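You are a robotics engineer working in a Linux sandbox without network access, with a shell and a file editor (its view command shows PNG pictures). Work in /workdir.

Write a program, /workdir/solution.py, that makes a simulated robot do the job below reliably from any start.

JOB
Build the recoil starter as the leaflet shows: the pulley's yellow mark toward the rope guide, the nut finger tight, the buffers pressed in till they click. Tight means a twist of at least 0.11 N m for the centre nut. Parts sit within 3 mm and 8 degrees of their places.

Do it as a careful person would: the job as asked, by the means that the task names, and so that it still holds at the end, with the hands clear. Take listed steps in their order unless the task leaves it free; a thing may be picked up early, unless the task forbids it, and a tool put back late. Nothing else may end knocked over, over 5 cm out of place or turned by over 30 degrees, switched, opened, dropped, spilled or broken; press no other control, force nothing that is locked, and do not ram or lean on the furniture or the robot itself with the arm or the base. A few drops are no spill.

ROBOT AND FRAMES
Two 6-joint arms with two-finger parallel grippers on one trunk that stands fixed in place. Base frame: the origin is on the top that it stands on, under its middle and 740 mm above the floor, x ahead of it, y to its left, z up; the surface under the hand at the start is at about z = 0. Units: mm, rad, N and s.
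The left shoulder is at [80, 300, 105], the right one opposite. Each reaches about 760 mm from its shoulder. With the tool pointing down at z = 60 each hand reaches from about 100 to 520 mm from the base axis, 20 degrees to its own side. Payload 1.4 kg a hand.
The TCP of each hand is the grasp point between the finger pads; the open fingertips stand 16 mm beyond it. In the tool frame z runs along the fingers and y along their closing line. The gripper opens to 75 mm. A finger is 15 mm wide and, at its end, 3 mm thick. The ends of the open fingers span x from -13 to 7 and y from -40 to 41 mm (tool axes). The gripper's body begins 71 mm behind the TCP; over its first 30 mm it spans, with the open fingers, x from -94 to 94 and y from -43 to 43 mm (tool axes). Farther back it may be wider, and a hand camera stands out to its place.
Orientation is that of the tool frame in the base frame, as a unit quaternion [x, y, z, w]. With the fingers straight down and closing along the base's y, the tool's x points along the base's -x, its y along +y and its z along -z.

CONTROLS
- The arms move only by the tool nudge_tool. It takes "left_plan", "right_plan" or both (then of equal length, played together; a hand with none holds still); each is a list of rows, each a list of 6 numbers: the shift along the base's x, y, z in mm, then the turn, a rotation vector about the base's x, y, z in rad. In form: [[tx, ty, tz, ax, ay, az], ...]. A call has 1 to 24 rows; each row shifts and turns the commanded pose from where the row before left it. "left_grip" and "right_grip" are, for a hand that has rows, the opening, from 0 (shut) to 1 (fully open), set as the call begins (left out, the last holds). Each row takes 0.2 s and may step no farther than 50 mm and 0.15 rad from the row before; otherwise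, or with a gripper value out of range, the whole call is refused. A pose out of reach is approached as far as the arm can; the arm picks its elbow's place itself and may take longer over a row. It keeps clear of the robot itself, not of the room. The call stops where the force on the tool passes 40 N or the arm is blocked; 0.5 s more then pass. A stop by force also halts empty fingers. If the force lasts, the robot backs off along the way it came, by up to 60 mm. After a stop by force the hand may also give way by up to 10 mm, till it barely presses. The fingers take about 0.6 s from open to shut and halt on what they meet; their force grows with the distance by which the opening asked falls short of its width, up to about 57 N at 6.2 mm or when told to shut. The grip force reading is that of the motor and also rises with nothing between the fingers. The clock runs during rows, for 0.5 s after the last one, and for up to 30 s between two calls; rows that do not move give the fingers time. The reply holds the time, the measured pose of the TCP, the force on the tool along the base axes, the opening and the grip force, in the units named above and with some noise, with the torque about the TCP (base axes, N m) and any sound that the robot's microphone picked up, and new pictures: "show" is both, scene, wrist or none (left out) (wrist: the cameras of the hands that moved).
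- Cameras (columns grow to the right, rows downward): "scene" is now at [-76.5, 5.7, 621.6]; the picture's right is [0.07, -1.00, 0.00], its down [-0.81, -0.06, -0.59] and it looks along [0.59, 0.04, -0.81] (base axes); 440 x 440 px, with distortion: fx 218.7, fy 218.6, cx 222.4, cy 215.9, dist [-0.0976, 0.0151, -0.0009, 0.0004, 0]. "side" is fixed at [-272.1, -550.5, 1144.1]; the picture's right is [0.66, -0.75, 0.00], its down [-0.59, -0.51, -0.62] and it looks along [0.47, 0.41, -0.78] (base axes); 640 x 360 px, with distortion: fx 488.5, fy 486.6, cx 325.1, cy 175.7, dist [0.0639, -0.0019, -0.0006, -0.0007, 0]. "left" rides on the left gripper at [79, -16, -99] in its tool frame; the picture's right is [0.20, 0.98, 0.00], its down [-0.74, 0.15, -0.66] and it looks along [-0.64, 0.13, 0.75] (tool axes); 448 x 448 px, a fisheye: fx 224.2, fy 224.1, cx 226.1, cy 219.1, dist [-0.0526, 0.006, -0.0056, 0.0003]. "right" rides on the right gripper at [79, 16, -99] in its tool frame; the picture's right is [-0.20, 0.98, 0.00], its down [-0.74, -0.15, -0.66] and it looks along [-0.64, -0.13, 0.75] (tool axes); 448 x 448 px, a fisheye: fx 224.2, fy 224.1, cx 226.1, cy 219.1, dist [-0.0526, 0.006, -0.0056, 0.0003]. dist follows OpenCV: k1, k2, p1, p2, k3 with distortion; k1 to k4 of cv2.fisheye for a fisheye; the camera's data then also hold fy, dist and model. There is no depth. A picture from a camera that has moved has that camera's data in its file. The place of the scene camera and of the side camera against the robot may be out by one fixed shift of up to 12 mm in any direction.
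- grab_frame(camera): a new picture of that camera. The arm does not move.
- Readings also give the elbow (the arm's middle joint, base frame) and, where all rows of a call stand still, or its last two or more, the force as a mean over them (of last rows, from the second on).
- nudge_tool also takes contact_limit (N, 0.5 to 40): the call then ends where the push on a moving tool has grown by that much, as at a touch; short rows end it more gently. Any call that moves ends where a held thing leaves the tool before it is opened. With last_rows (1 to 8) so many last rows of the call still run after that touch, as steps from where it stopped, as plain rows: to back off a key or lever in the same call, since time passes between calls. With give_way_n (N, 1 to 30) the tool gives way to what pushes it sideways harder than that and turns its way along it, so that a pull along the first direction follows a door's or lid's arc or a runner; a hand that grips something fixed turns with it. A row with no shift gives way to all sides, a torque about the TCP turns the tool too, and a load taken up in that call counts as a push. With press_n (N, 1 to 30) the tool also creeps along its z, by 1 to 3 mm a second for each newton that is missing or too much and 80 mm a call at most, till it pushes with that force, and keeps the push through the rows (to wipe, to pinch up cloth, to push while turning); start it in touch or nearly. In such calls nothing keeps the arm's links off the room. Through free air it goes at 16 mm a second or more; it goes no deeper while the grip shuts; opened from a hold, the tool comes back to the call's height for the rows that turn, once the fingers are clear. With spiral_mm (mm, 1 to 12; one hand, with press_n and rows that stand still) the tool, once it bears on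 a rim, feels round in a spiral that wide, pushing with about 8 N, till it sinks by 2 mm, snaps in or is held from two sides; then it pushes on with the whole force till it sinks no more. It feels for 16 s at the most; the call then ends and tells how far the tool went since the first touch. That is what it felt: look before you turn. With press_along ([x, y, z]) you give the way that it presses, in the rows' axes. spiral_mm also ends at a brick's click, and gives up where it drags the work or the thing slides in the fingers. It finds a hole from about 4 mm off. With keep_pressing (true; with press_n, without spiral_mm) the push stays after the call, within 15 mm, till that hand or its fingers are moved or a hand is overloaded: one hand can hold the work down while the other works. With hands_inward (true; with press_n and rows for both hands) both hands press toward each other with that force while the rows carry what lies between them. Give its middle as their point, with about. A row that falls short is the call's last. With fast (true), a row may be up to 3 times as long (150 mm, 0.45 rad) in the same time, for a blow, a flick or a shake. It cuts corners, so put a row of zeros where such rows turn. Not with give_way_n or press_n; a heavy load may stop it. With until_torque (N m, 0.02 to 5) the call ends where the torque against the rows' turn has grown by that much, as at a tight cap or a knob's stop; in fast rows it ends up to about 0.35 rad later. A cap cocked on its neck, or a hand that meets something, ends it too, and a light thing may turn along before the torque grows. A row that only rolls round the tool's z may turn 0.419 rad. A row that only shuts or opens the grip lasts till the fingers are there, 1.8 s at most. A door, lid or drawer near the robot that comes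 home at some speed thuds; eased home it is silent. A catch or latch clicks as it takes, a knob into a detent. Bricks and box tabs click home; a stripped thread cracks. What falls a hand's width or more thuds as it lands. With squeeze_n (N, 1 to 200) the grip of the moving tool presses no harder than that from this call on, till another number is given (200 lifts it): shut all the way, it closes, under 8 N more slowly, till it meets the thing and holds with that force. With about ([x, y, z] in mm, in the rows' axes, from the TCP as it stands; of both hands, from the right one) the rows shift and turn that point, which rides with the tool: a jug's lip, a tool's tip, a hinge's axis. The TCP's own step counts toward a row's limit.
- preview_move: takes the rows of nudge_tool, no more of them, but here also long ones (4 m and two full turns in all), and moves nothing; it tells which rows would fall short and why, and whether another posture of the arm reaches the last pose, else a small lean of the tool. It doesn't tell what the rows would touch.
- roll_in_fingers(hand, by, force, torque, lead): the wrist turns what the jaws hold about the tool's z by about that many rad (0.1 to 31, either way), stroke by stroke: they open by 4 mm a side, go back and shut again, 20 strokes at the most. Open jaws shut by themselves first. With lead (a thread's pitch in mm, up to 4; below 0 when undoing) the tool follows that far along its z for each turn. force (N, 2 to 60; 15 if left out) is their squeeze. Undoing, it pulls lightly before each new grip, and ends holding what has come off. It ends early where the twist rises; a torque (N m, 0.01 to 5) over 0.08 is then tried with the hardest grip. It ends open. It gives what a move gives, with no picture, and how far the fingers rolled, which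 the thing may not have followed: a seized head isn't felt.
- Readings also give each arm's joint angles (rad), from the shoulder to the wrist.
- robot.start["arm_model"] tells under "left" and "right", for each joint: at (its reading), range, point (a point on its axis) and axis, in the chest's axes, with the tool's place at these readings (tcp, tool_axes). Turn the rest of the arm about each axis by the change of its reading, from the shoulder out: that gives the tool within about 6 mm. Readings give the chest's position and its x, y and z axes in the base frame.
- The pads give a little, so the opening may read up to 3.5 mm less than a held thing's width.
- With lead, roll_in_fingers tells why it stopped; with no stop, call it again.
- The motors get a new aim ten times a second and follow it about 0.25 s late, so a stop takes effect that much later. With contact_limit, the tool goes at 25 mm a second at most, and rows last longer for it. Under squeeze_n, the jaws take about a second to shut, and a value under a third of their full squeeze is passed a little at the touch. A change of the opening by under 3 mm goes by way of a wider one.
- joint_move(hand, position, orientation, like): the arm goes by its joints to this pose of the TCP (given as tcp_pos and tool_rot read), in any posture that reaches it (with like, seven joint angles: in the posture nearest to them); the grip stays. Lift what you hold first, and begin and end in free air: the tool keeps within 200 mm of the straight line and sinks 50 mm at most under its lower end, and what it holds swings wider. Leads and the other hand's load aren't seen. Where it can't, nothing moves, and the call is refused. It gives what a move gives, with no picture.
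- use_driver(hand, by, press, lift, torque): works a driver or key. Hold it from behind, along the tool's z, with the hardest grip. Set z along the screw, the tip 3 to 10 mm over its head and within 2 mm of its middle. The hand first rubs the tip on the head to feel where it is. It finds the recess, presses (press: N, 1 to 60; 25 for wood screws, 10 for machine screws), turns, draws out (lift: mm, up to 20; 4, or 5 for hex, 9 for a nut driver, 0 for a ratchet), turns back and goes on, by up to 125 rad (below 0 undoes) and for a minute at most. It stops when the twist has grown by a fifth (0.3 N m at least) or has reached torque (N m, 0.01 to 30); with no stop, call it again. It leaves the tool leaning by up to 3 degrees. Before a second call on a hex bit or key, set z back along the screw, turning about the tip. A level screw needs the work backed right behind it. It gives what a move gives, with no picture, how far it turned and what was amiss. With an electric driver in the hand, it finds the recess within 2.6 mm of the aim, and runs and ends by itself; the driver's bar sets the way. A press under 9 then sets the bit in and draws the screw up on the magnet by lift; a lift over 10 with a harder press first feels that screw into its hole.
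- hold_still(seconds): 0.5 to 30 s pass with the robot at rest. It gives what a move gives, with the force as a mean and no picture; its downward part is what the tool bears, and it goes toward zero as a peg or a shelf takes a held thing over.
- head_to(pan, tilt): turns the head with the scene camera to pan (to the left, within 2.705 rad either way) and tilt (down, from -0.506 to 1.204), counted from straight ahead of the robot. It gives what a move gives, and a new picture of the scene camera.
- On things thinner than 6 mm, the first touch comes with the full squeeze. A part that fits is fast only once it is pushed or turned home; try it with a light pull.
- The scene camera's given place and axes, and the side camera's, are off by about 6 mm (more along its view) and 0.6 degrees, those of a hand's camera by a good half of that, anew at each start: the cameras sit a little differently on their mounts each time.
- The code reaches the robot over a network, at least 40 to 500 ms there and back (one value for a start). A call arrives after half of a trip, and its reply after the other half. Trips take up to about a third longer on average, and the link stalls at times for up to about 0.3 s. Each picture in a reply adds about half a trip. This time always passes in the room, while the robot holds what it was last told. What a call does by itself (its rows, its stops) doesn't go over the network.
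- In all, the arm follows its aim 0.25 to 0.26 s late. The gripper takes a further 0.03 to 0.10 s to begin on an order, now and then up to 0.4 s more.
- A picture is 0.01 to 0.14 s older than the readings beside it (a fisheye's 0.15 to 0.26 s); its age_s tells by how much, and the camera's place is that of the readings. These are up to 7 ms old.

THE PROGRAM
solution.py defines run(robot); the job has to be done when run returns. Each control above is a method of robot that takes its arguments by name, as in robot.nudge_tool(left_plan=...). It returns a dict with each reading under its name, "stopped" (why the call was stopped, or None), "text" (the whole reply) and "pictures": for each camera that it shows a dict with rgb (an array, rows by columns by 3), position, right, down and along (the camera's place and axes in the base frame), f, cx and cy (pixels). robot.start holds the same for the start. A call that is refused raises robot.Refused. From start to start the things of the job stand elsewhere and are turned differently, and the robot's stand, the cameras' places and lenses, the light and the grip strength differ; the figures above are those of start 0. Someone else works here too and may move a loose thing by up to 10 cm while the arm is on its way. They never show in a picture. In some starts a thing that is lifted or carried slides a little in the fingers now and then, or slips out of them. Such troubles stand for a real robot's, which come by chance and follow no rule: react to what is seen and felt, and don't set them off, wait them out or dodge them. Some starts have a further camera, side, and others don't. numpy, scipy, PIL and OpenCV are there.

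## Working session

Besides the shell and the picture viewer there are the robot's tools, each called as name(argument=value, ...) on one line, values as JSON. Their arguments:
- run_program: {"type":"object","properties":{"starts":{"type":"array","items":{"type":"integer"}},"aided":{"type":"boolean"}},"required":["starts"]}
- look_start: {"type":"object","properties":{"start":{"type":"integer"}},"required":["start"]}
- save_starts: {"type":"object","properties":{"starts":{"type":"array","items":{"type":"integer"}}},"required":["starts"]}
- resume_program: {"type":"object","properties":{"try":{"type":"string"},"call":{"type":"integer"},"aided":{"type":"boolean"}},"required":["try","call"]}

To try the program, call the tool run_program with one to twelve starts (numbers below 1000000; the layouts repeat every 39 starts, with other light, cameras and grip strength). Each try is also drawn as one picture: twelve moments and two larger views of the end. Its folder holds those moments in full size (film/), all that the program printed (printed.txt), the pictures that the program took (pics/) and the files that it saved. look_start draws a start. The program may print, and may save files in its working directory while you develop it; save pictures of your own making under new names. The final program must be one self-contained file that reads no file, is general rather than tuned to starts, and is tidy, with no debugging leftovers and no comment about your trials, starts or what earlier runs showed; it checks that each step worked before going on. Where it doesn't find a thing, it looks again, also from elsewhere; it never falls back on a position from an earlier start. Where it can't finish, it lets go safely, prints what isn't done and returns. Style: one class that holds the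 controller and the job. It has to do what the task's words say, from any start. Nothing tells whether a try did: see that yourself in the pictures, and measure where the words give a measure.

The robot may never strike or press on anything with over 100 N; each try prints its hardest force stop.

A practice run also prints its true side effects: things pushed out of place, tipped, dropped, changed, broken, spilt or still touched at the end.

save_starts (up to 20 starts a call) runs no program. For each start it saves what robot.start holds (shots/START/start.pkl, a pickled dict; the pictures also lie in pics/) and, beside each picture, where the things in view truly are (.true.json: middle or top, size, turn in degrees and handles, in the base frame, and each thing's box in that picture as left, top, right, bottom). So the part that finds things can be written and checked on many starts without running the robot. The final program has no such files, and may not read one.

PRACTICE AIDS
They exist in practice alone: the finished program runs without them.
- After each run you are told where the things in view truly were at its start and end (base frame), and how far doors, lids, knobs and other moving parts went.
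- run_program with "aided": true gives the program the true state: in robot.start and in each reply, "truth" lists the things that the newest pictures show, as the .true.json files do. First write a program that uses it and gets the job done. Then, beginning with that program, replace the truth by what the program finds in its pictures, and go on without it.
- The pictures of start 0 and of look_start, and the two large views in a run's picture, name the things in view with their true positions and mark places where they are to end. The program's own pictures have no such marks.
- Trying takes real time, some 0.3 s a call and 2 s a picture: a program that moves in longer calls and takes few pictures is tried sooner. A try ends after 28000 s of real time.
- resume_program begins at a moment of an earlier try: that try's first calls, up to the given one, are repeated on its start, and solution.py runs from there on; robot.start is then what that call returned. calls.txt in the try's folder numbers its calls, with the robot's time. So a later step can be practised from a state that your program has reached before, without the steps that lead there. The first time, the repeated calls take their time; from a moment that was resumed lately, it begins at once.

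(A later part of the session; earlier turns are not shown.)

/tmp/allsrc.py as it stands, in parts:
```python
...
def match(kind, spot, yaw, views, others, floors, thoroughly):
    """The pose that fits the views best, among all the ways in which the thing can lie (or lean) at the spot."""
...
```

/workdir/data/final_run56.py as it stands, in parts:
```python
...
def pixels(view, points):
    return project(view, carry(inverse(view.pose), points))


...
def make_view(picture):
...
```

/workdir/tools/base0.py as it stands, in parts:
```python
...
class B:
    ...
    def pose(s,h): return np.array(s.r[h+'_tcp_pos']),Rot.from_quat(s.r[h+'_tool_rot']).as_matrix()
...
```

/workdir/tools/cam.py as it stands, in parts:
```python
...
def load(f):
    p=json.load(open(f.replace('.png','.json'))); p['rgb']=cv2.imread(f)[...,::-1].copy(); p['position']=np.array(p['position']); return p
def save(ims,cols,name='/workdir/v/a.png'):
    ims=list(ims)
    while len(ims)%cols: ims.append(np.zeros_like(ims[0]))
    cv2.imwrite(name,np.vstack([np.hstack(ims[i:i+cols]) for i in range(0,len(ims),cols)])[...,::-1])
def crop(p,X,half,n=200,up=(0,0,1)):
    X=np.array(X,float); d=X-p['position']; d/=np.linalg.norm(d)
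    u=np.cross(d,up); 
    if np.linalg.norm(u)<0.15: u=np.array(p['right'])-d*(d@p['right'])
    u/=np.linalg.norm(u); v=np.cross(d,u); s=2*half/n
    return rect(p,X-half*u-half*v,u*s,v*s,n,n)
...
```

run_program(starts=[324,325,326,327,328,329,330,331,332,333])

```text
start 324: the program ran to its end; ended at 2105 s after 1242 calls; force stops 0; side effects: none; picture: runs/056_start324/film.png
truly, at the start (base frame, mm): spring cassette middle [100.0, 33.0, 6.0], turned -164.0 degrees; spring cover disc middle [218.0, 237.0, 19.0], turned -91.0 degrees; rope pulley middle [292.0, 397.0, 13.0], turned 65.0 degrees; pawl middle [351.0, 152.0, 4.0], turned 23.0 degrees; pawl middle [-9.0, -196.0, 4.0], turned -14.0 degrees; friction bush middle [416.0, -34.0, 5.0], turned 146.0 degrees; pawl retainer middle [424.0, 28.0, 6.0], turned -154.0 degrees; rope guide middle [256.0, 302.0, 9.0], turned 102.0 degrees; air baffle middle [372.0, -224.0, 8.0], turned -89.0 degrees; centre nut middle [125.0, 6.0, 7.0], turned -155.0 degrees; corner buffer middle [235.0, 162.0, 11.0], turned 62.0 degrees; corner buffer middle [437.0, 121.0, 11.0], turned -133.0 degrees; corner buffer middle [129.0, -50.0, 11.0], turned -152.0 degrees; corner buffer middle [344.0, -70.0, 11.0], turned -97.0 degrees; base gasket middle [400.0, -460.0, 19.0], turned -90.0 degrees; shim board middle [218.0, 237.0, 9.0], turned -91.0 degrees
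truly, at the end (base frame, mm): spring cassette middle [290.0, 37.0, 28.0], turned -91.0 degrees; spring cover disc middle [290.0, 40.0, 34.0], turned -50.0 degrees; rope pulley middle [290.0, 40.0, 48.0], turned -90.0 degrees; pawl middle [295.0, 23.0, 58.0], turned -91.0 degrees; pawl middle [284.0, 57.0, 58.0], turned 90.0 degrees; friction bush middle [290.0, 40.0, 62.0], turned 150.0 degrees; pawl retainer middle [289.0, 40.0, 73.0], turned -158.0 degrees; rope guide middle [226.0, 40.0, 43.0], turned -90.0 degrees; air baffle middle [290.0, 40.0, 60.0], turned -90.0 degrees; centre nut middle [290.0, 40.0, 85.0], turned 47.0 degrees; corner buffer middle [342.0, 92.0, 56.0], turned 69.0 degrees; corner buffer middle [238.0, 92.0, 56.0], turned -156.0 degrees; corner buffer middle [238.0, -12.0, 56.0], turned 79.0 degrees; corner buffer middle [342.0, -12.0, 56.0], turned -69.0 degrees; cylinder barrel middle [205.0, -428.0, 30.0], turned -90.0 degrees; new piston middle [200.0, -520.0, 18.0], turned -90.0 degrees

start 325: the program ran to its end; ended at 2434 s after 1258 calls; force stops 0; side effects: none; picture: runs/056_start325/film.png
truly, at the start (base frame, mm): spring cassette middle [349.0, 369.0, 6.0], turned 100.0 degrees; spring cover disc middle [202.0, 220.0, 19.0], turned -83.0 degrees; rope pulley middle [454.0, 312.0, 13.0], turned 61.0 degrees; pawl middle [380.0, 125.0, 4.0], turned -146.0 degrees; pawl middle [336.0, -368.0, 4.0], turned 45.0 degrees; friction bush middle [440.0, -186.0, 8.0], turned 101.0 degrees; pawl retainer middle [332.0, 221.0, 6.0], turned -75.0 degrees; rope guide middle [458.0, 226.0, 9.0], turned 86.0 degrees; air baffle middle [390.0, -148.0, 8.0], turned -67.0 degrees; centre nut middle [144.0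, -204.0, 6.0], turned 112.0 degrees; corner buffer middle [79.0, 98.0, 11.0], turned 180.0 degrees; corner buffer middle [168.0, 80.0, 9.0], turned -42.0 degrees; corner buffer middle [129.0, -93.0, 11.0], turned 139.0 degrees; corner buffer middle [432.0, 7.0, 11.0], turned -155.0 degrees; base gasket middle [400.0, -460.0, 19.0], turned -90.0 degrees; starter parts board middle [225.0, -185.0, 12.0], turned -90.0 degrees
truly, at the end (base frame, mm): spring cassette middle [291.0, 36.0, 28.0], turned -90.0 degrees; spring cover disc middle [290.0, 40.0, 34.0], turned -46.0 degrees; rope pulley middle [290.0, 40.0, 48.0], turned -91.0 degrees; pawl middle [285.0, 56.0, 58.0], turned 93.0 degrees; pawl retainer middle [290.0, 40.0, 73.0], turned -82.0 degrees; rope guide middle [226.0, 40.0, 43.0], turned -90.0 degrees; air baffle middle [290.0, 40.0, 60.0], turned 0.0 degrees; centre nut middle [290.0, 40.0, 85.0], turned 138.0 degrees; corner buffer middle [342.0, -12.0, 56.0], turned -121.0 degrees; corner buffer middle [238.0, -12.0, 57.0], turned -129.0 degrees; corner buffer middle [342.0, 92.0, 56.0], turned 171.0 degrees; corner buffer middle [238.0, 92.0, 56.0], turned -173.0 degrees; cylinder barrel middle [205.0, -428.0, 30.0], turned -90.0 degrees; new piston middle [200.0, -520.0, 18.0], turned -90.0 degrees; cylinder head middle [295.0, -515.0, 11.0], turned -90.0 degrees; piston pin middle [195.0, -592.0, 16.0], turned -90.0 degrees

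start 326: the program ran to its end; ended at 2393 s after 1183 calls; force stops 0; side effects: none; picture: runs/056_start326/film.png
truly, at the start (base frame, mm): spring cassette middle [224.0, 220.0, 6.0], turned 132.0 degrees; spring cover disc middle [229.0, 78.0, 19.0], turned -59.0 degrees; rope pulley middle [512.0, 219.0, 13.0], turned -173.0 degrees; pawl middle [151.0, -44.0, 4.0], turned 158.0 degrees; pawl middle [522.0, -68.0, 4.0], turned 150.0 degrees; friction bush middle [483.0, -357.0, 5.0], turned -39.0 degrees; pawl retainer middle [427.0, 97.0, 6.0], turned -115.0 degrees; rope guide middle [470.0, 17.0, 9.0], turned 92.0 degrees; air baffle middle [457.0, -227.0, 8.0], turned -86.0 degrees; centre nut middle [496.0, -129.0, 6.0], turned 174.0 degrees; corner buffer middle [496.0, -31.0, 11.0], turned 120.0 degrees; corner buffer middle [162.0, -97.0, 11.0], turned 45.0 degrees; corner buffer middle [342.0, -165.0, 11.0], turned -108.0 degrees; corner buffer middle [381.0, -415.0, 11.0], turned 83.0 degrees; starter parts board middle [275.0, -285.0, 12.0], turned -90.0 degrees; base gasket middle [450.0, -560.0, 19.0], turned -90.0 degrees
truly, at the end (base frame, mm): spring cassette middle [340.0, -64.0, 28.0], turned -89.0 degrees; spring cover disc middle [340.0, -60.0, 34.0], turned -30.0 degrees; rope pulley middle [340.0, -60.0, 48.0], turned -90.0 degrees; pawl middle [334.0, -44.0, 58.0], turned 91.0 degrees; pawl middle [346.0, -77.0, 58.0], turned -91.0 degrees; friction bush middle [340.0, -60.0, 62.0], turned 159.0 degrees; pawl retainer middle [340.0, -61.0, 73.0], turned -139.0 degrees; rope guide middle [276.0, -60.0, 43.0], turned 90.0 degrees; air baffle middle [339.0, -60.0, 60.0], turned -90.0 degrees; centre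 nut middle [340.0, -60.0, 85.0], turned 110.0 degrees; corner buffer middle [392.0, -8.0, 56.0], turned 0.0 degrees; corner buffer middle [392.0, -112.0, 56.0], turned -108.0 degrees; corner buffer middle [288.0, -112.0, 56.0], turned -98.0 degrees; corner buffer middle [288.0, -8.0, 56.0], turned -18.0 degrees; cylinder barrel middle [255.0, -528.0, 30.0], turned -90.0 degrees; starter parts board middle [275.0, -285.0, 12.0], turned -90.0 degrees

start 327: the program ran to its end; ended at 1758 s after 1095 calls; force stops 0; side effects: none; picture: runs/056_start327/film.png
truly, at the start (base frame, mm): spring cassette middle [164.0, 457.0, 6.0], turned 17.0 degrees; spring cover disc middle [259.0, 325.0, 19.0], turned -109.0 degrees; rope pulley middle [416.0, 314.0, 13.0], turned -68.0 degrees; pawl middle [118.0, -27.0, 4.0], turned 67.0 degrees; pawl middle [341.0, -241.0, 4.0], turned 0.0 degrees; friction bush middle [182.0, -9.0, 5.0], turned 32.0 degrees; pawl retainer middle [440.0, 497.0, 6.0], turned 83.0 degrees; rope guide middle [447.0, 156.0, 9.0], turned 4.0 degrees; air baffle middle [434.0, -53.0, 8.0], turned 165.0 degrees; centre nut middle [355.0, 22.0, 6.0], turned 113.0 degrees; corner buffer middle [167.0, 91.0, 11.0], turned 126.0 degrees; corner buffer middle [177.0, 154.0, 11.0], turned 113.0 degrees; corner buffer middle [528.0, -173.0, 11.0], turned 159.0 degrees; corner buffer middle [238.0, 100.0, 11.0], turned -81.0 degrees; base gasket middle [450.0, -360.0, 19.0], turned -90.0 degrees; gasket board middle [450.0, -405.0, 9.0], turned -90.0 degrees
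truly, at the end (base frame, mm): spring cover disc middle [340.0, 140.0, 34.0], turned -17.0 degrees; rope pulley middle [340.0, 140.0, 48.0], turned -91.0 degrees; pawl middle [333.0, 157.0, 58.0], turned 90.0 degrees; pawl middle [345.0, 123.0, 58.0], turned -90.0 degrees; friction bush middle [340.0, 140.0, 62.0], turned 91.0 degrees; pawl retainer middle [340.0, 140.0, 73.0], turned 22.0 degrees; rope guide middle [276.0, 140.0, 43.0], turned -90.0 degrees; air baffle middle [340.0, 141.0, 60.0], turned 180.0 degrees; centre nut middle [340.0, 140.0, 85.0], turned 47.0 degrees; corner buffer middle [288.0, 192.0, 56.0], turned -90.0 degrees; corner buffer middle [392.0, 192.0, 56.0], turned -97.0 degrees; corner buffer middle [392.0, 88.0, 56.0], turned -161.0 degrees; corner buffer middle [288.0, 88.0, 56.0], turned -64.0 degrees; new piston middle [250.0, -420.0, 18.0], turned -90.0 degrees; piston pin middle [245.0, -492.0, 16.0], turned -90.0 degrees; pin rest middle [245.0, -492.0, 6.0], turned -90.0 degrees

start 328: the program ran to its end; ended at 2593 s after 1530 calls; force stops 0; side effects: none; picture: runs/056_start328/film.png
truly, at the start (base frame, mm): spring cassette middle [252.0, -187.0, 6.0], turned -128.0 degrees; spring cover disc middle [177.0, -16.0, 19.0], turned -48.0 degrees; rope pulley middle [184.0, 169.0, 13.0], turned 75.0 degrees; pawl middle [330.0, -246.0, 4.0], turned -153.0 degrees; pawl middle [606.0, -379.0, 4.0], turned -94.0 degrees; friction bush middle [557.0, -273.0, 5.0], turned -104.0 degrees; pawl retainer middle [99.0, -92.0, 6.0], turned 176.0 degrees; rope guide middle [249.0, 58.0, 9.0], turned 38.0 degrees; air baffle middle [642.0, -218.0, 8.0], turned -46.0 degrees; centre nut middle [443.0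, -399.0, 6.0], turned 72.0 degrees; corner buffer middle [345.0, -401.0, 11.0], turned -112.0 degrees; corner buffer middle [467.0, 39.0, 11.0], turned -152.0 degrees; corner buffer middle [530.0, -97.0, 11.0], turned 133.0 degrees; corner buffer middle [584.0, -338.0, 11.0], turned 95.0 degrees; starter parts board middle [467.0, -290.0, 12.0], turned -45.0 degrees; cylinder barrel middle [624.0, -476.0, 30.0], turned -45.0 degrees
truly, at the end (base frame, mm): spring cassette middle [356.0, -87.0, 28.0], turned -43.0 degrees; spring cover disc middle [353.0, -85.0, 34.0], turned 47.0 degrees; rope pulley middle [354.0, -85.0, 48.0], turned -45.0 degrees; pawl middle [370.0, -93.0, 58.0], turned -45.0 degrees; pawl middle [338.0, -77.0, 58.0], turned 134.0 degrees; friction bush middle [354.0, -85.0, 62.0], turned -166.0 degrees; pawl retainer middle [354.0, -85.0, 73.0], turned -82.0 degrees; rope guide middle [308.0, -130.0, 43.0], turned 135.0 degrees; air baffle middle [353.0, -85.0, 60.0], turned -136.0 degrees; centre nut middle [354.0, -85.0, 85.0], turned 91.0 degrees; corner buffer middle [354.0, -158.0, 56.0], turned -36.0 degrees; corner buffer middle [354.0, -11.0, 56.0], turned 173.0 degrees; corner buffer middle [280.0, -85.0, 57.0], turned 119.0 degrees; corner buffer middle [427.0, -85.0, 56.0], turned -34.0 degrees; starter parts board middle [467.0, -290.0, 12.0], turned -45.0 degrees; shim board middle [177.0, -16.0, 9.0], turned -48.0 degrees

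start 329: the program ran to its end; ended at 2153 s after 1165 calls; force stops 0; side effects: none; picture: runs/056_start329/film.png
truly, at the start (base frame, mm): spring cassette middle [219.0, 187.0, 6.0], turned 174.0 degrees; spring cover disc middle [350.0, 199.0, 19.0], turned -80.0 degrees; rope pulley middle [366.0, 324.0, 13.0], turned 96.0 degrees; pawl middle [335.0, -193.0, 4.0], turned 19.0 degrees; pawl middle [132.0, -49.0, 4.0], turned 151.0 degrees; friction bush middle [219.0, -347.0, 5.0], turned 9.0 degrees; pawl retainer middle [119.0, 166.0, 6.0], turned 140.0 degrees; rope guide middle [244.0, 105.0, 9.0], turned 3.0 degrees; air baffle middle [386.0, -301.0, 8.0], turned 106.0 degrees; centre nut middle [458.0, -188.0, 6.0], turned 165.0 degrees; corner buffer middle [162.0, -58.0, 11.0], turned -92.0 degrees; corner buffer middle [286.0, -173.0, 18.0], turned -101.0 degrees; corner buffer middle [189.0, -130.0, 11.0], turned -88.0 degrees; corner buffer middle [91.0, 63.0, 11.0], turned -46.0 degrees; shim board middle [350.0, 199.0, 9.0], turned -80.0 degrees; starter parts board middle [225.0, -235.0, 12.0], turned -90.0 degrees
truly, at the end (base frame, mm): spring cassette middle [290.0, -14.0, 28.0], turned -90.0 degrees; rope pulley middle [290.0, -10.0, 48.0], turned -90.0 degrees; pawl middle [284.0, 8.0, 58.0], turned 89.0 degrees; pawl middle [296.0, -26.0, 58.0], turned -88.0 degrees; friction bush middle [290.0, -10.0, 62.0], turned -161.0 degrees; pawl retainer middle [290.0, -10.0, 73.0], turned 80.0 degrees; rope guide middle [226.0, -10.0, 43.0], turned -90.0 degrees; air baffle middle [290.0, -10.0, 60.0], turned -180.0 degrees; centre nut middle [290.0, -10.0, 85.0], turned 109.0 degrees; corner buffer middle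 [238.0, 42.0, 56.0], turned 104.0 degrees; corner buffer middle [238.0, -62.0, 56.0], turned -149.0 degrees; corner buffer middle [342.0, -62.0, 56.0], turned 114.0 degrees; corner buffer middle [342.0, 42.0, 56.0], turned 45.0 degrees; cylinder barrel middle [205.0, -478.0, 30.0], turned -90.0 degrees; new piston middle [200.0, -570.0, 18.0], turned -90.0 degrees; cylinder head middle [295.0, -565.0, 11.0], turned -90.0 degrees

start 330: the program ran to its end; ended at 2211 s after 1117 calls; force stops 0; side effects: none; picture: runs/056_start330/film.png
truly, at the start (base frame, mm): spring cassette middle [170.0, 92.0, 6.0], turned -91.0 degrees; spring cover disc middle [181.0, 187.0, 19.0], turned -110.0 degrees; rope pulley middle [369.0, 376.0, 13.0], turned -71.0 degrees; pawl middle [361.0, 213.0, 4.0], turned -132.0 degrees; pawl middle [409.0, -300.0, 4.0], turned -3.0 degrees; friction bush middle [416.0, -131.0, 5.0], turned -62.0 degrees; pawl retainer middle [441.0, 87.0, 6.0], turned -78.0 degrees; rope guide middle [262.0, 157.0, 9.0], turned -6.0 degrees; air baffle middle [390.0, -131.0, 8.0], turned -61.0 degrees; centre nut middle [202.0, -50.0, 6.0], turned 45.0 degrees; corner buffer middle [125.0, -119.0, 11.0], turned -179.0 degrees; corner buffer middle [23.0, -77.0, 11.0], turned 136.0 degrees; corner buffer middle [104.0, 40.0, 11.0], turned 139.0 degrees; corner buffer middle [65.0, -81.0, 11.0], turned 171.0 degrees; base gasket middle [400.0, -460.0, 19.0], turned -90.0 degrees; starter parts board middle [225.0, -185.0, 12.0], turned -90.0 degrees
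truly, at the end (base frame, mm): spring cassette middle [290.0, 37.0, 28.0], turned -90.0 degrees; spring cover disc middle [290.0, 40.0, 34.0], turned 90.0 degrees; rope pulley middle [290.0, 40.0, 48.0], turned -90.0 degrees; pawl middle [284.0, 57.0, 58.0], turned 92.0 degrees; pawl middle [296.0, 24.0, 58.0], turned -87.0 degrees; pawl retainer middle [290.0, 40.0, 73.0], turned 83.0 degrees; rope guide middle [226.0, 40.0, 43.0], turned -89.0 degrees; air baffle middle [290.0, 41.0, 60.0], turned -90.0 degrees; centre nut middle [290.0, 40.0, 85.0], turned -119.0 degrees; corner buffer middle [238.0, -12.0, 56.0], turned 56.0 degrees; corner buffer middle [342.0, 92.0, 56.0], turned -148.0 degrees; corner buffer middle [238.0, 92.0, 56.0], turned 38.0 degrees; corner buffer middle [342.0, -12.0, 56.0], turned 107.0 degrees; cylinder barrel middle [205.0, -428.0, 30.0], turned -90.0 degrees; new piston middle [200.0, -520.0, 18.0], turned -90.0 degrees; cylinder head middle [295.0, -515.0, 11.0], turned -90.0 degrees

start 331: the program ran to its end; ended at 2145 s after 1198 calls; force stops 0; side effects: none; picture: runs/056_start331/film.png
truly, at the start (base frame, mm): spring cassette middle [242.0, 398.0, 6.0], turned -176.0 degrees; spring cover disc middle [214.0, 172.0, 19.0], turned -60.0 degrees; rope pulley middle [417.0, 276.0, 13.0], turned 117.0 degrees; pawl middle [505.0, -86.0, 4.0], turned 151.0 degrees; pawl middle [342.0, 203.0, 4.0], turned 62.0 degrees; friction bush middle [330.0, -80.0, 8.0], turned 161.0 degrees; pawl retainer middle [459.0, 120.0, 6.0], turned 129.0 degrees; rope guide middle [478.0, 5.0, 9.0], turned 163.0 degrees; air baffle middle [359.0, -153.0, 8.0], turned 73.0 degrees; centre nut middle [149.0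, -34.0, 6.0], turned 51.0 degrees; corner buffer middle [166.0, 65.0, 11.0], turned 162.0 degrees; corner buffer middle [295.0, -295.0, 11.0], turned 151.0 degrees; corner buffer middle [362.0, -332.0, 11.0], turned 29.0 degrees; corner buffer middle [441.0, -310.0, 11.0], turned -135.0 degrees; base gasket middle [450.0, -460.0, 19.0], turned -90.0 degrees; cylinder barrel middle [255.0, -428.0, 30.0], turned -90.0 degrees
truly, at the end (base frame, mm): spring cassette middle [340.0, 36.0, 28.0], turned -92.0 degrees; spring cover disc middle [340.0, 40.0, 34.0], turned 128.0 degrees; rope pulley middle [340.0, 40.0, 48.0], turned -91.0 degrees; pawl middle [334.0, 57.0, 58.0], turned 91.0 degrees; pawl middle [346.0, 24.0, 58.0], turned -89.0 degrees; friction bush middle [340.0, 40.0, 62.0], turned 171.0 degrees; pawl retainer middle [340.0, 40.0, 73.0], turned -81.0 degrees; rope guide middle [276.0, 40.0, 43.0], turned 91.0 degrees; air baffle middle [340.0, 39.0, 60.0], turned 90.0 degrees; centre nut middle [340.0, 40.0, 85.0], turned -27.0 degrees; corner buffer middle [392.0, 92.0, 56.0], turned -17.0 degrees; corner buffer middle [392.0, -12.0, 56.0], turned 43.0 degrees; corner buffer middle [288.0, 92.0, 56.0], turned -125.0 degrees; corner buffer middle [288.0, -12.0, 56.0], turned 65.0 degrees; cylinder barrel middle [255.0, -428.0, 30.0], turned -90.0 degrees; new piston middle [250.0, -520.0, 18.0], turned -90.0 degrees

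start 332: the program ran to its end; ended at 2231 s after 1276 calls; force stops 0; side effects: none; picture: runs/056_start332/film.png
truly, at the start (base frame, mm): spring cassette middle [103.0, 114.0, 6.0], turned 116.0 degrees; spring cover disc middle [209.0, 265.0, 19.0], turned -70.0 degrees; rope pulley middle [217.0, 394.0, 13.0], turned 103.0 degrees; pawl middle [416.0, 211.0, 4.0], turned 119.0 degrees; pawl middle [418.0, 87.0, 4.0], turned -138.0 degrees; friction bush middle [358.0, -80.0, 5.0], turned -167.0 degrees; pawl retainer middle [352.0, 328.0, 6.0], turned -19.0 degrees; rope guide middle [362.0, 244.0, 9.0], turned 140.0 degrees; air baffle middle [386.0, -212.0, 8.0], turned -7.0 degrees; centre nut middle [101.0, -77.0, 6.0], turned 70.0 degrees; corner buffer middle [140.0, -3.0, 11.0], turned -52.0 degrees; corner buffer middle [202.0, 26.0, 11.0], turned -143.0 degrees; corner buffer middle [174.0, 76.0, 11.0], turned 140.0 degrees; corner buffer middle [436.0, 137.0, 11.0], turned -57.0 degrees; base gasket middle [400.0, -410.0, 19.0], turned -90.0 degrees; gasket board middle [400.0, -455.0, 9.0], turned -90.0 degrees
truly, at the end (base frame, mm): spring cassette middle [290.0, 87.0, 28.0], turned -91.0 degrees; spring cover disc middle [290.0, 90.0, 34.0], turned -49.0 degrees; rope pulley middle [290.0, 90.0, 48.0], turned -87.0 degrees; pawl middle [283.0, 107.0, 58.0], turned 91.0 degrees; pawl middle [297.0, 73.0, 58.0], turned -90.0 degrees; friction bush middle [290.0, 90.0, 62.0], turned -92.0 degrees; pawl retainer middle [290.0, 90.0, 73.0], turned 96.0 degrees; rope guide middle [226.0, 90.0, 43.0], turned 92.0 degrees; air baffle middle [289.0, 90.0, 60.0], turned 0.0 degrees; centre nut middle [290.0, 90.0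, 85.0], turned -30.0 degrees; corner buffer middle [342.0, 142.0, 56.0], turned 52.0 degrees; corner buffer middle [238.0, 142.0, 56.0], turned 63.0 degrees; corner buffer middle [342.0, 38.0, 56.0], turned 162.0 degrees; corner buffer middle [238.0, 38.0, 56.0], turned -94.0 degrees; cylinder barrel middle [205.0, -378.0, 30.0], turned -90.0 degrees; new piston middle [200.0, -470.0, 18.0], turned -90.0 degrees

start 333: the program ran to its end; ended at 2551 s after 1155 calls; force stops 0; side effects: none; picture: runs/056_start333/film.png
truly, at the start (base frame, mm): spring cassette middle [152.0, 185.0, 6.0], turned 92.0 degrees; spring cover disc middle [324.0, 146.0, 19.0], turned -87.0 degrees; rope pulley middle [331.0, 367.0, 13.0], turned 25.0 degrees; pawl middle [383.0, -269.0, 4.0], turned -81.0 degrees; pawl middle [134.0, 113.0, 4.0], turned 119.0 degrees; friction bush middle [359.0, -199.0, 5.0], turned 49.0 degrees; pawl retainer middle [152.0, 14.0, 6.0], turned -19.0 degrees; rope guide middle [432.0, -52.0, 9.0], turned 128.0 degrees; air baffle middle [513.0, -278.0, 8.0], turned -153.0 degrees; centre nut middle [207.0, -220.0, 7.0], turned -90.0 degrees; corner buffer middle [396.0, 118.0, 11.0], turned -103.0 degrees; corner buffer middle [483.0, -41.0, 11.0], turned -107.0 degrees; corner buffer middle [218.0, 23.0, 11.0], turned -48.0 degrees; corner buffer middle [93.0, -165.0, 11.0], turned 172.0 degrees; starter parts board middle [275.0, -235.0, 12.0], turned -90.0 degrees; shim board middle [324.0, 146.0, 9.0], turned -87.0 degrees
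truly, at the end (base frame, mm): spring cassette middle [340.0, -14.0, 28.0], turned -90.0 degrees; spring cover disc middle [340.0, -10.0, 34.0], turned 79.0 degrees; rope pulley middle [340.0, -10.0, 48.0], turned -90.0 degrees; pawl middle [334.0, 7.0, 58.0], turned 87.0 degrees; pawl middle [346.0, -27.0, 58.0], turned -86.0 degrees; friction bush middle [340.0, -10.0, 62.0], turned -14.0 degrees; pawl retainer middle [341.0, -10.0, 73.0], turned -64.0 degrees; rope guide middle [276.0, -10.0, 43.0], turned -91.0 degrees; air baffle middle [340.0, -10.0, 60.0], turned -91.0 degrees; centre nut middle [340.0, -10.0, 85.0], turned -78.0 degrees; corner buffer middle [288.0, 42.0, 56.0], turned 42.0 degrees; corner buffer middle [288.0, -62.0, 56.0], turned 121.0 degrees; corner buffer middle [392.0, 42.0, 56.0], turned -178.0 degrees; corner buffer middle [392.0, -62.0, 56.0], turned 22.0 degrees; cylinder barrel middle [255.0, -478.0, 30.0], turned -90.0 degrees; new piston middle [250.0, -570.0, 18.0], turned -90.0 degrees
```

```bash
cd /workdir; cat > /tmp/c.py <<'E'
from dev import *
from PIL import Image,ImageDraw
rows=[(325,(290,40),0.42,0.72),(330,(290,40),0.42,0.72),(327,(340,140),0.15,0.34),(329,(290,-10),0.17,0.38)]
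S=180; N=8; o=Image.new('RGB',(S*N,S*len(rows)))
for r,(s,xy,lo,hi) in enumerate(rows):
    fs=sorted([f for f in glob.glob(f'runs/056_start{s}/pics/*.png') if 'left' in f or 'right' in f],key=lambda f:int(os.path.basename(f).split('_')[0]))
    c=[]
    for f in fs[int(lo*len(fs)):int(hi*len(fs))]:
        v=make_view(cam.load(f)); p=np.array([*xy,55. if r<2 else 35.]); d=np.linalg.norm(v.pose[:3,3]-p); u=pixels(v,p)
        if d<235 and abs(u[0]-224)<45 and 90<u[1]<185: c.append((f,u,d))
    for k,i in enumerate(sorted(set(np.linspace(0,len(c)-1,N).astype(int)))):
        f,u,d=c[i]; h=224*58/d
        t=Image.open(f).convert('RGB').crop((u[0]-h,u[1]-h,u[0]+h,u[1]+h)).resize((S,S),Image.LANCZOS); ImageDraw.Draw(t).text((2,2),f'{s} '+os.path.basename(f)[:-4],fill='yellow'); o.paste(t,(k*S,r*S))
o.save('v/c.png')
E
./py /tmp/c.py; cat runs/056_*/printed.txt | wc -c; md5sum solution.py runs/056_start333/solution.py
```

```text
0
10262227eeeab8f288176862db7ef07a  solution.py
10262227eeeab8f288176862db7ef07a  runs/056_start333/solution.py
```

View /workdir/v/c.png

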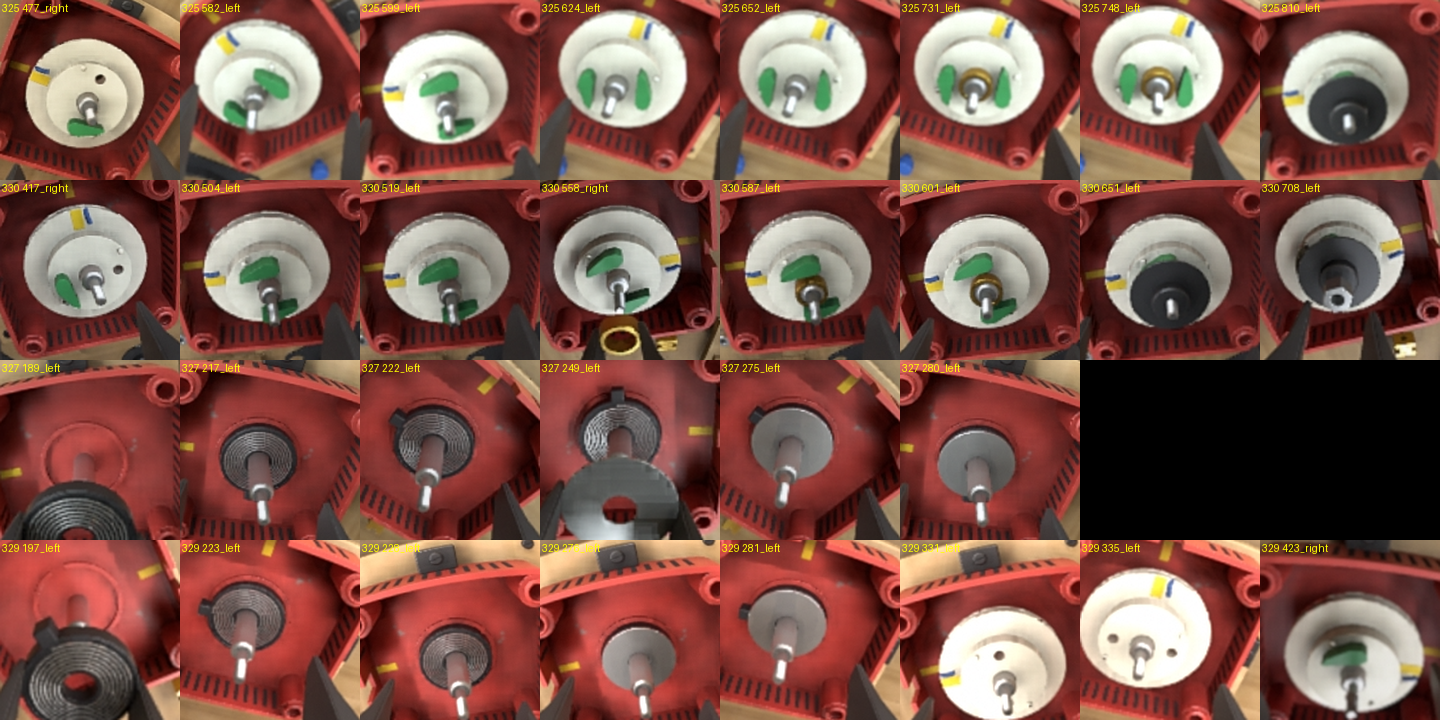

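```bash
cd /workdir; cat > /tmp/d.py <<'E'
import glob,re,os
from PIL import Image,ImageDraw
odd=[]
for d in sorted(glob.glob('runs/056_*')):
    L=[l.split() for l in open(d+'/calls.txt')]; s=''.join({'preview_move':'p','nudge_tool':'n','grab_frame':'G'}.get(l[3],'?') for l in L)
    fs=sorted([f for f in glob.glob(d+'/pics/*.png') if '/000_' not in f],key=lambda f:int(os.path.basename(f).split('_')[0]))
    out=[]
    for m in re.finditer(r'ppp+n+G',s):
        r=s[m.end():]
        k=re.match(r'n{5,9}p+n{2,6}G((?:n{7,}G)*n{7,})p',r)
        if k: out.append('i'+(str(k.group(1).count('G')) if 'G' in k.group(1) else ''))
        elif re.match(r'n{5,9}p+n{7,}p',r): out.append('s')
        elif re.match(r'n{7,11}G',r): out.append('t')
        else:
            out.append('[%d %s]'%(m.end(),r[:22])); g=s[:m.end()].count('G')-1; odd.append((d[-3:],fs[g:g+3]))
    print(d[-3:],len(fs),s.count('G'),' '.join(out))
S=200; o=Image.new('RGB',(S*6,S*((len(odd)+1)//2)))
for r,(s,fs) in enumerate(odd):
    for k,f in enumerate(fs):
        t=Image.open(f).convert('RGB').crop((104,50,344,290)).resize((S,S),Image.LANCZOS); ImageDraw.Draw(t).text((2,2),s+' '+os.path.basename(f)[:-4],fill='yellow'); o.paste(t,((r%2*3+k)*S,r//2*S))
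o.save('v/d.png')
E
./py /tmp/d.py
```

```text
324 159 159 s i i i i i i i i i i i i i i [1005 nnnnnnnpnnGpnnGpnnpnnn] [1039 nnnnnpnnnnpnnGpnnGpnnG] i [1164 nnnnnnnpnnGpnnGpnnGpnn] i
325 162 162 i i i [322 nnnnnnnnnpnpnnnGpnnnGp] i i i i t t i i [764 npppnnnpppnnnGnnnnnnpn] i i2 i i i s i i
326 148 148 i i1 i [346 nnnnnnnnnpnnGpnnnGpnnG] i i i i t i i1 i i1 i i i i i
327 133 133 i i i i i1 i i i i i i1 i i i i1 [1044 nnnnnnnnnnpnnGnnnnnnnn]
328 185 185 i i i i i t t i i t i i i i1 s i i [1108 nnnnnnnpnnGpnnnGpnnpnn] i [1191 nnnnnnpnnnGnnnnnnnnnnG] i6 i [1453 nnnnnnnnpnnGpnnGpnnnGp] i
329 154 154 i i i i i i i i i i i i [916 nnpnnGpnnGpnnnGpnnpnnG] i t i i i
330 139 139 i i i [313 nnnnnpnnGnnnnnnpnnnGpn] i i i i i i i i i i i s i [1098 nnnnnnnnpnnGpnnGpnn]
331 148 148 i i i i i [393 nnnnnnnnnnnnpnpnnnGpnn] i i i i i i s i i i i i i
332 153 153 i i [261 nnpnnGpnnnGpnnnnGpnnGp] i i i4 i i4 i i i i3 i i i i i
333 142 142 i i i [307 nnnnnpnnnGnnnnnnpnnGpn] i i i t i i s i i i i i i1 [1111 npppppnnGnnnnnpnnnGnnn] i
```

View /workdir/v/d.png

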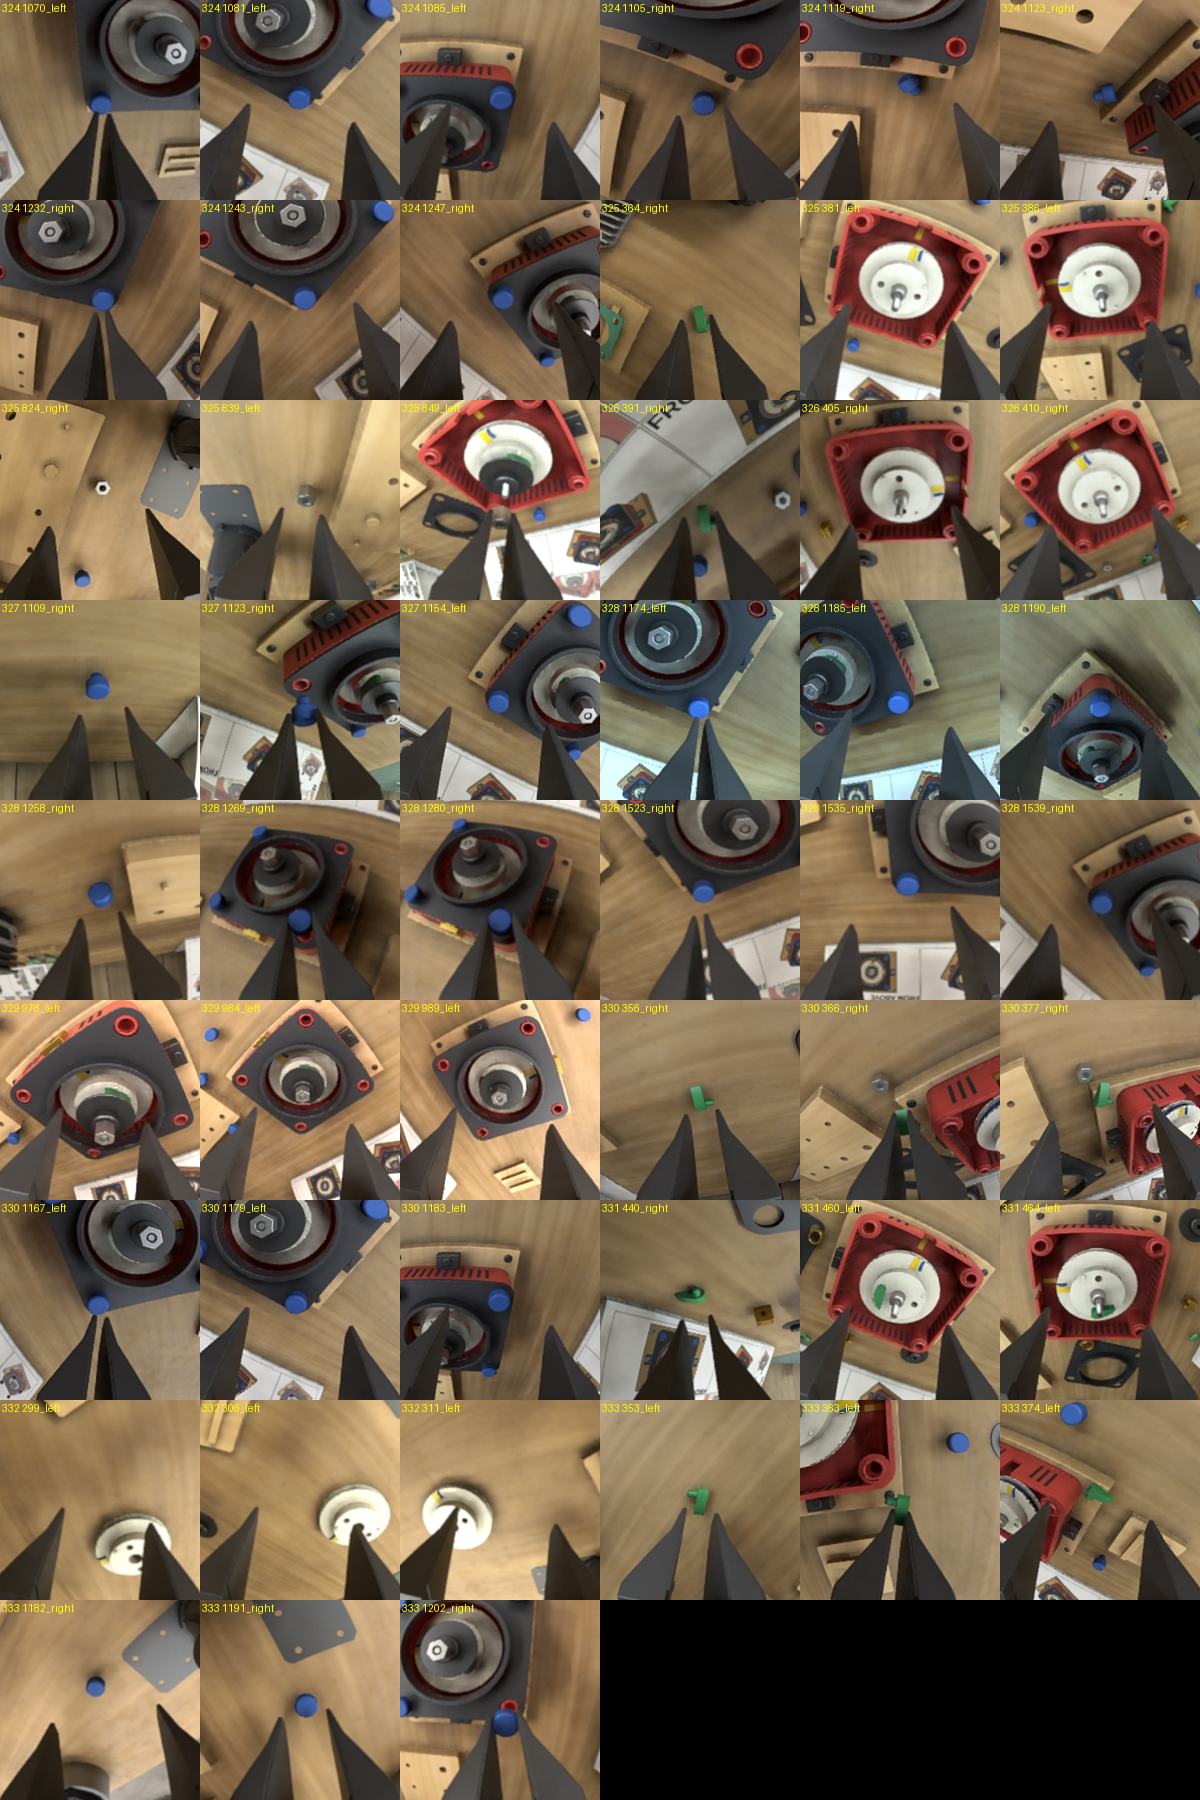

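```bash
cd /workdir && md5sum solution.py data/final_run56.py && wc -l solution.py && python3 -c "import ast;t=ast.parse(open('solution.py').read());print([ (type(n).__name__, n.name) for n in t.body if isinstance(n,(ast.ClassDef,))]); print([n.name for n in t.body if isinstance(n,ast.FunctionDef)])" && grep -nE "truth|DEBUG|open\(|pickle|imread|imwrite|np\.load" solution.py | head
```

```text
10262227eeeab8f288176862db7ef07a  solution.py
10262227eeeab8f288176862db7ef07a  data/final_run56.py
2469 solution.py
[('ClassDef', 'Trouble'), ('ClassDef', 'NoWay'), ('ClassDef', 'Lost'), ('ClassDef', 'StarterBuilder')]
['unit', 'shift', 'turn', 'inverse', 'carry', 'stepped', 'step_between', 'heading', 'apart', 'wrapped', 'tilt_of', 'levelled', 'robust_solution', 'arm_base', 'forward', 'backward', 'leeway', 'joint_error', 'end_errors', 'true_tool', 'true_joints', 'posture', 'posture_of', 'circle', 'oblong', 'rounded_square', 'shell', 'sampled', 'solid', 'inside', 'hidden', 'flat', 'finger', 'housing_solid', 'kind_of', 'ramp', 'likeness', 'project', 'pixels', 'sight', 'in_frame', 'lookup', 'make_view', 'visible', 'outline', 'drawn', 'edge_offsets', 'spread', 'fit', 'grid', 'colours_at', 'balanced', 'patches', 'red_patches', 'housing_in', 'housing_near', 'notch_evidence', 'sighting', 'box', 'drum', 'room_of', 'distances', 'clearances', 'hand_balls', 'extent', 'within_reach', 'tipped', 'route', 'middle_of', 'top_of', 'resting', 'headings', 'ground', 'settled', 'mosaic', 'stencil', 'coloured_as', 'likely_places', 'best_views', 'match', 'hull', 'astray', 'refit', 'by_its_mark', 'fit_in_hand', 'overlap', 'grasps', 'symmetries', 'eased', 'leaving', 'strain', 'crowding', 'resemblance', 'shoves', 'cheapest_chain', 'run']
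```

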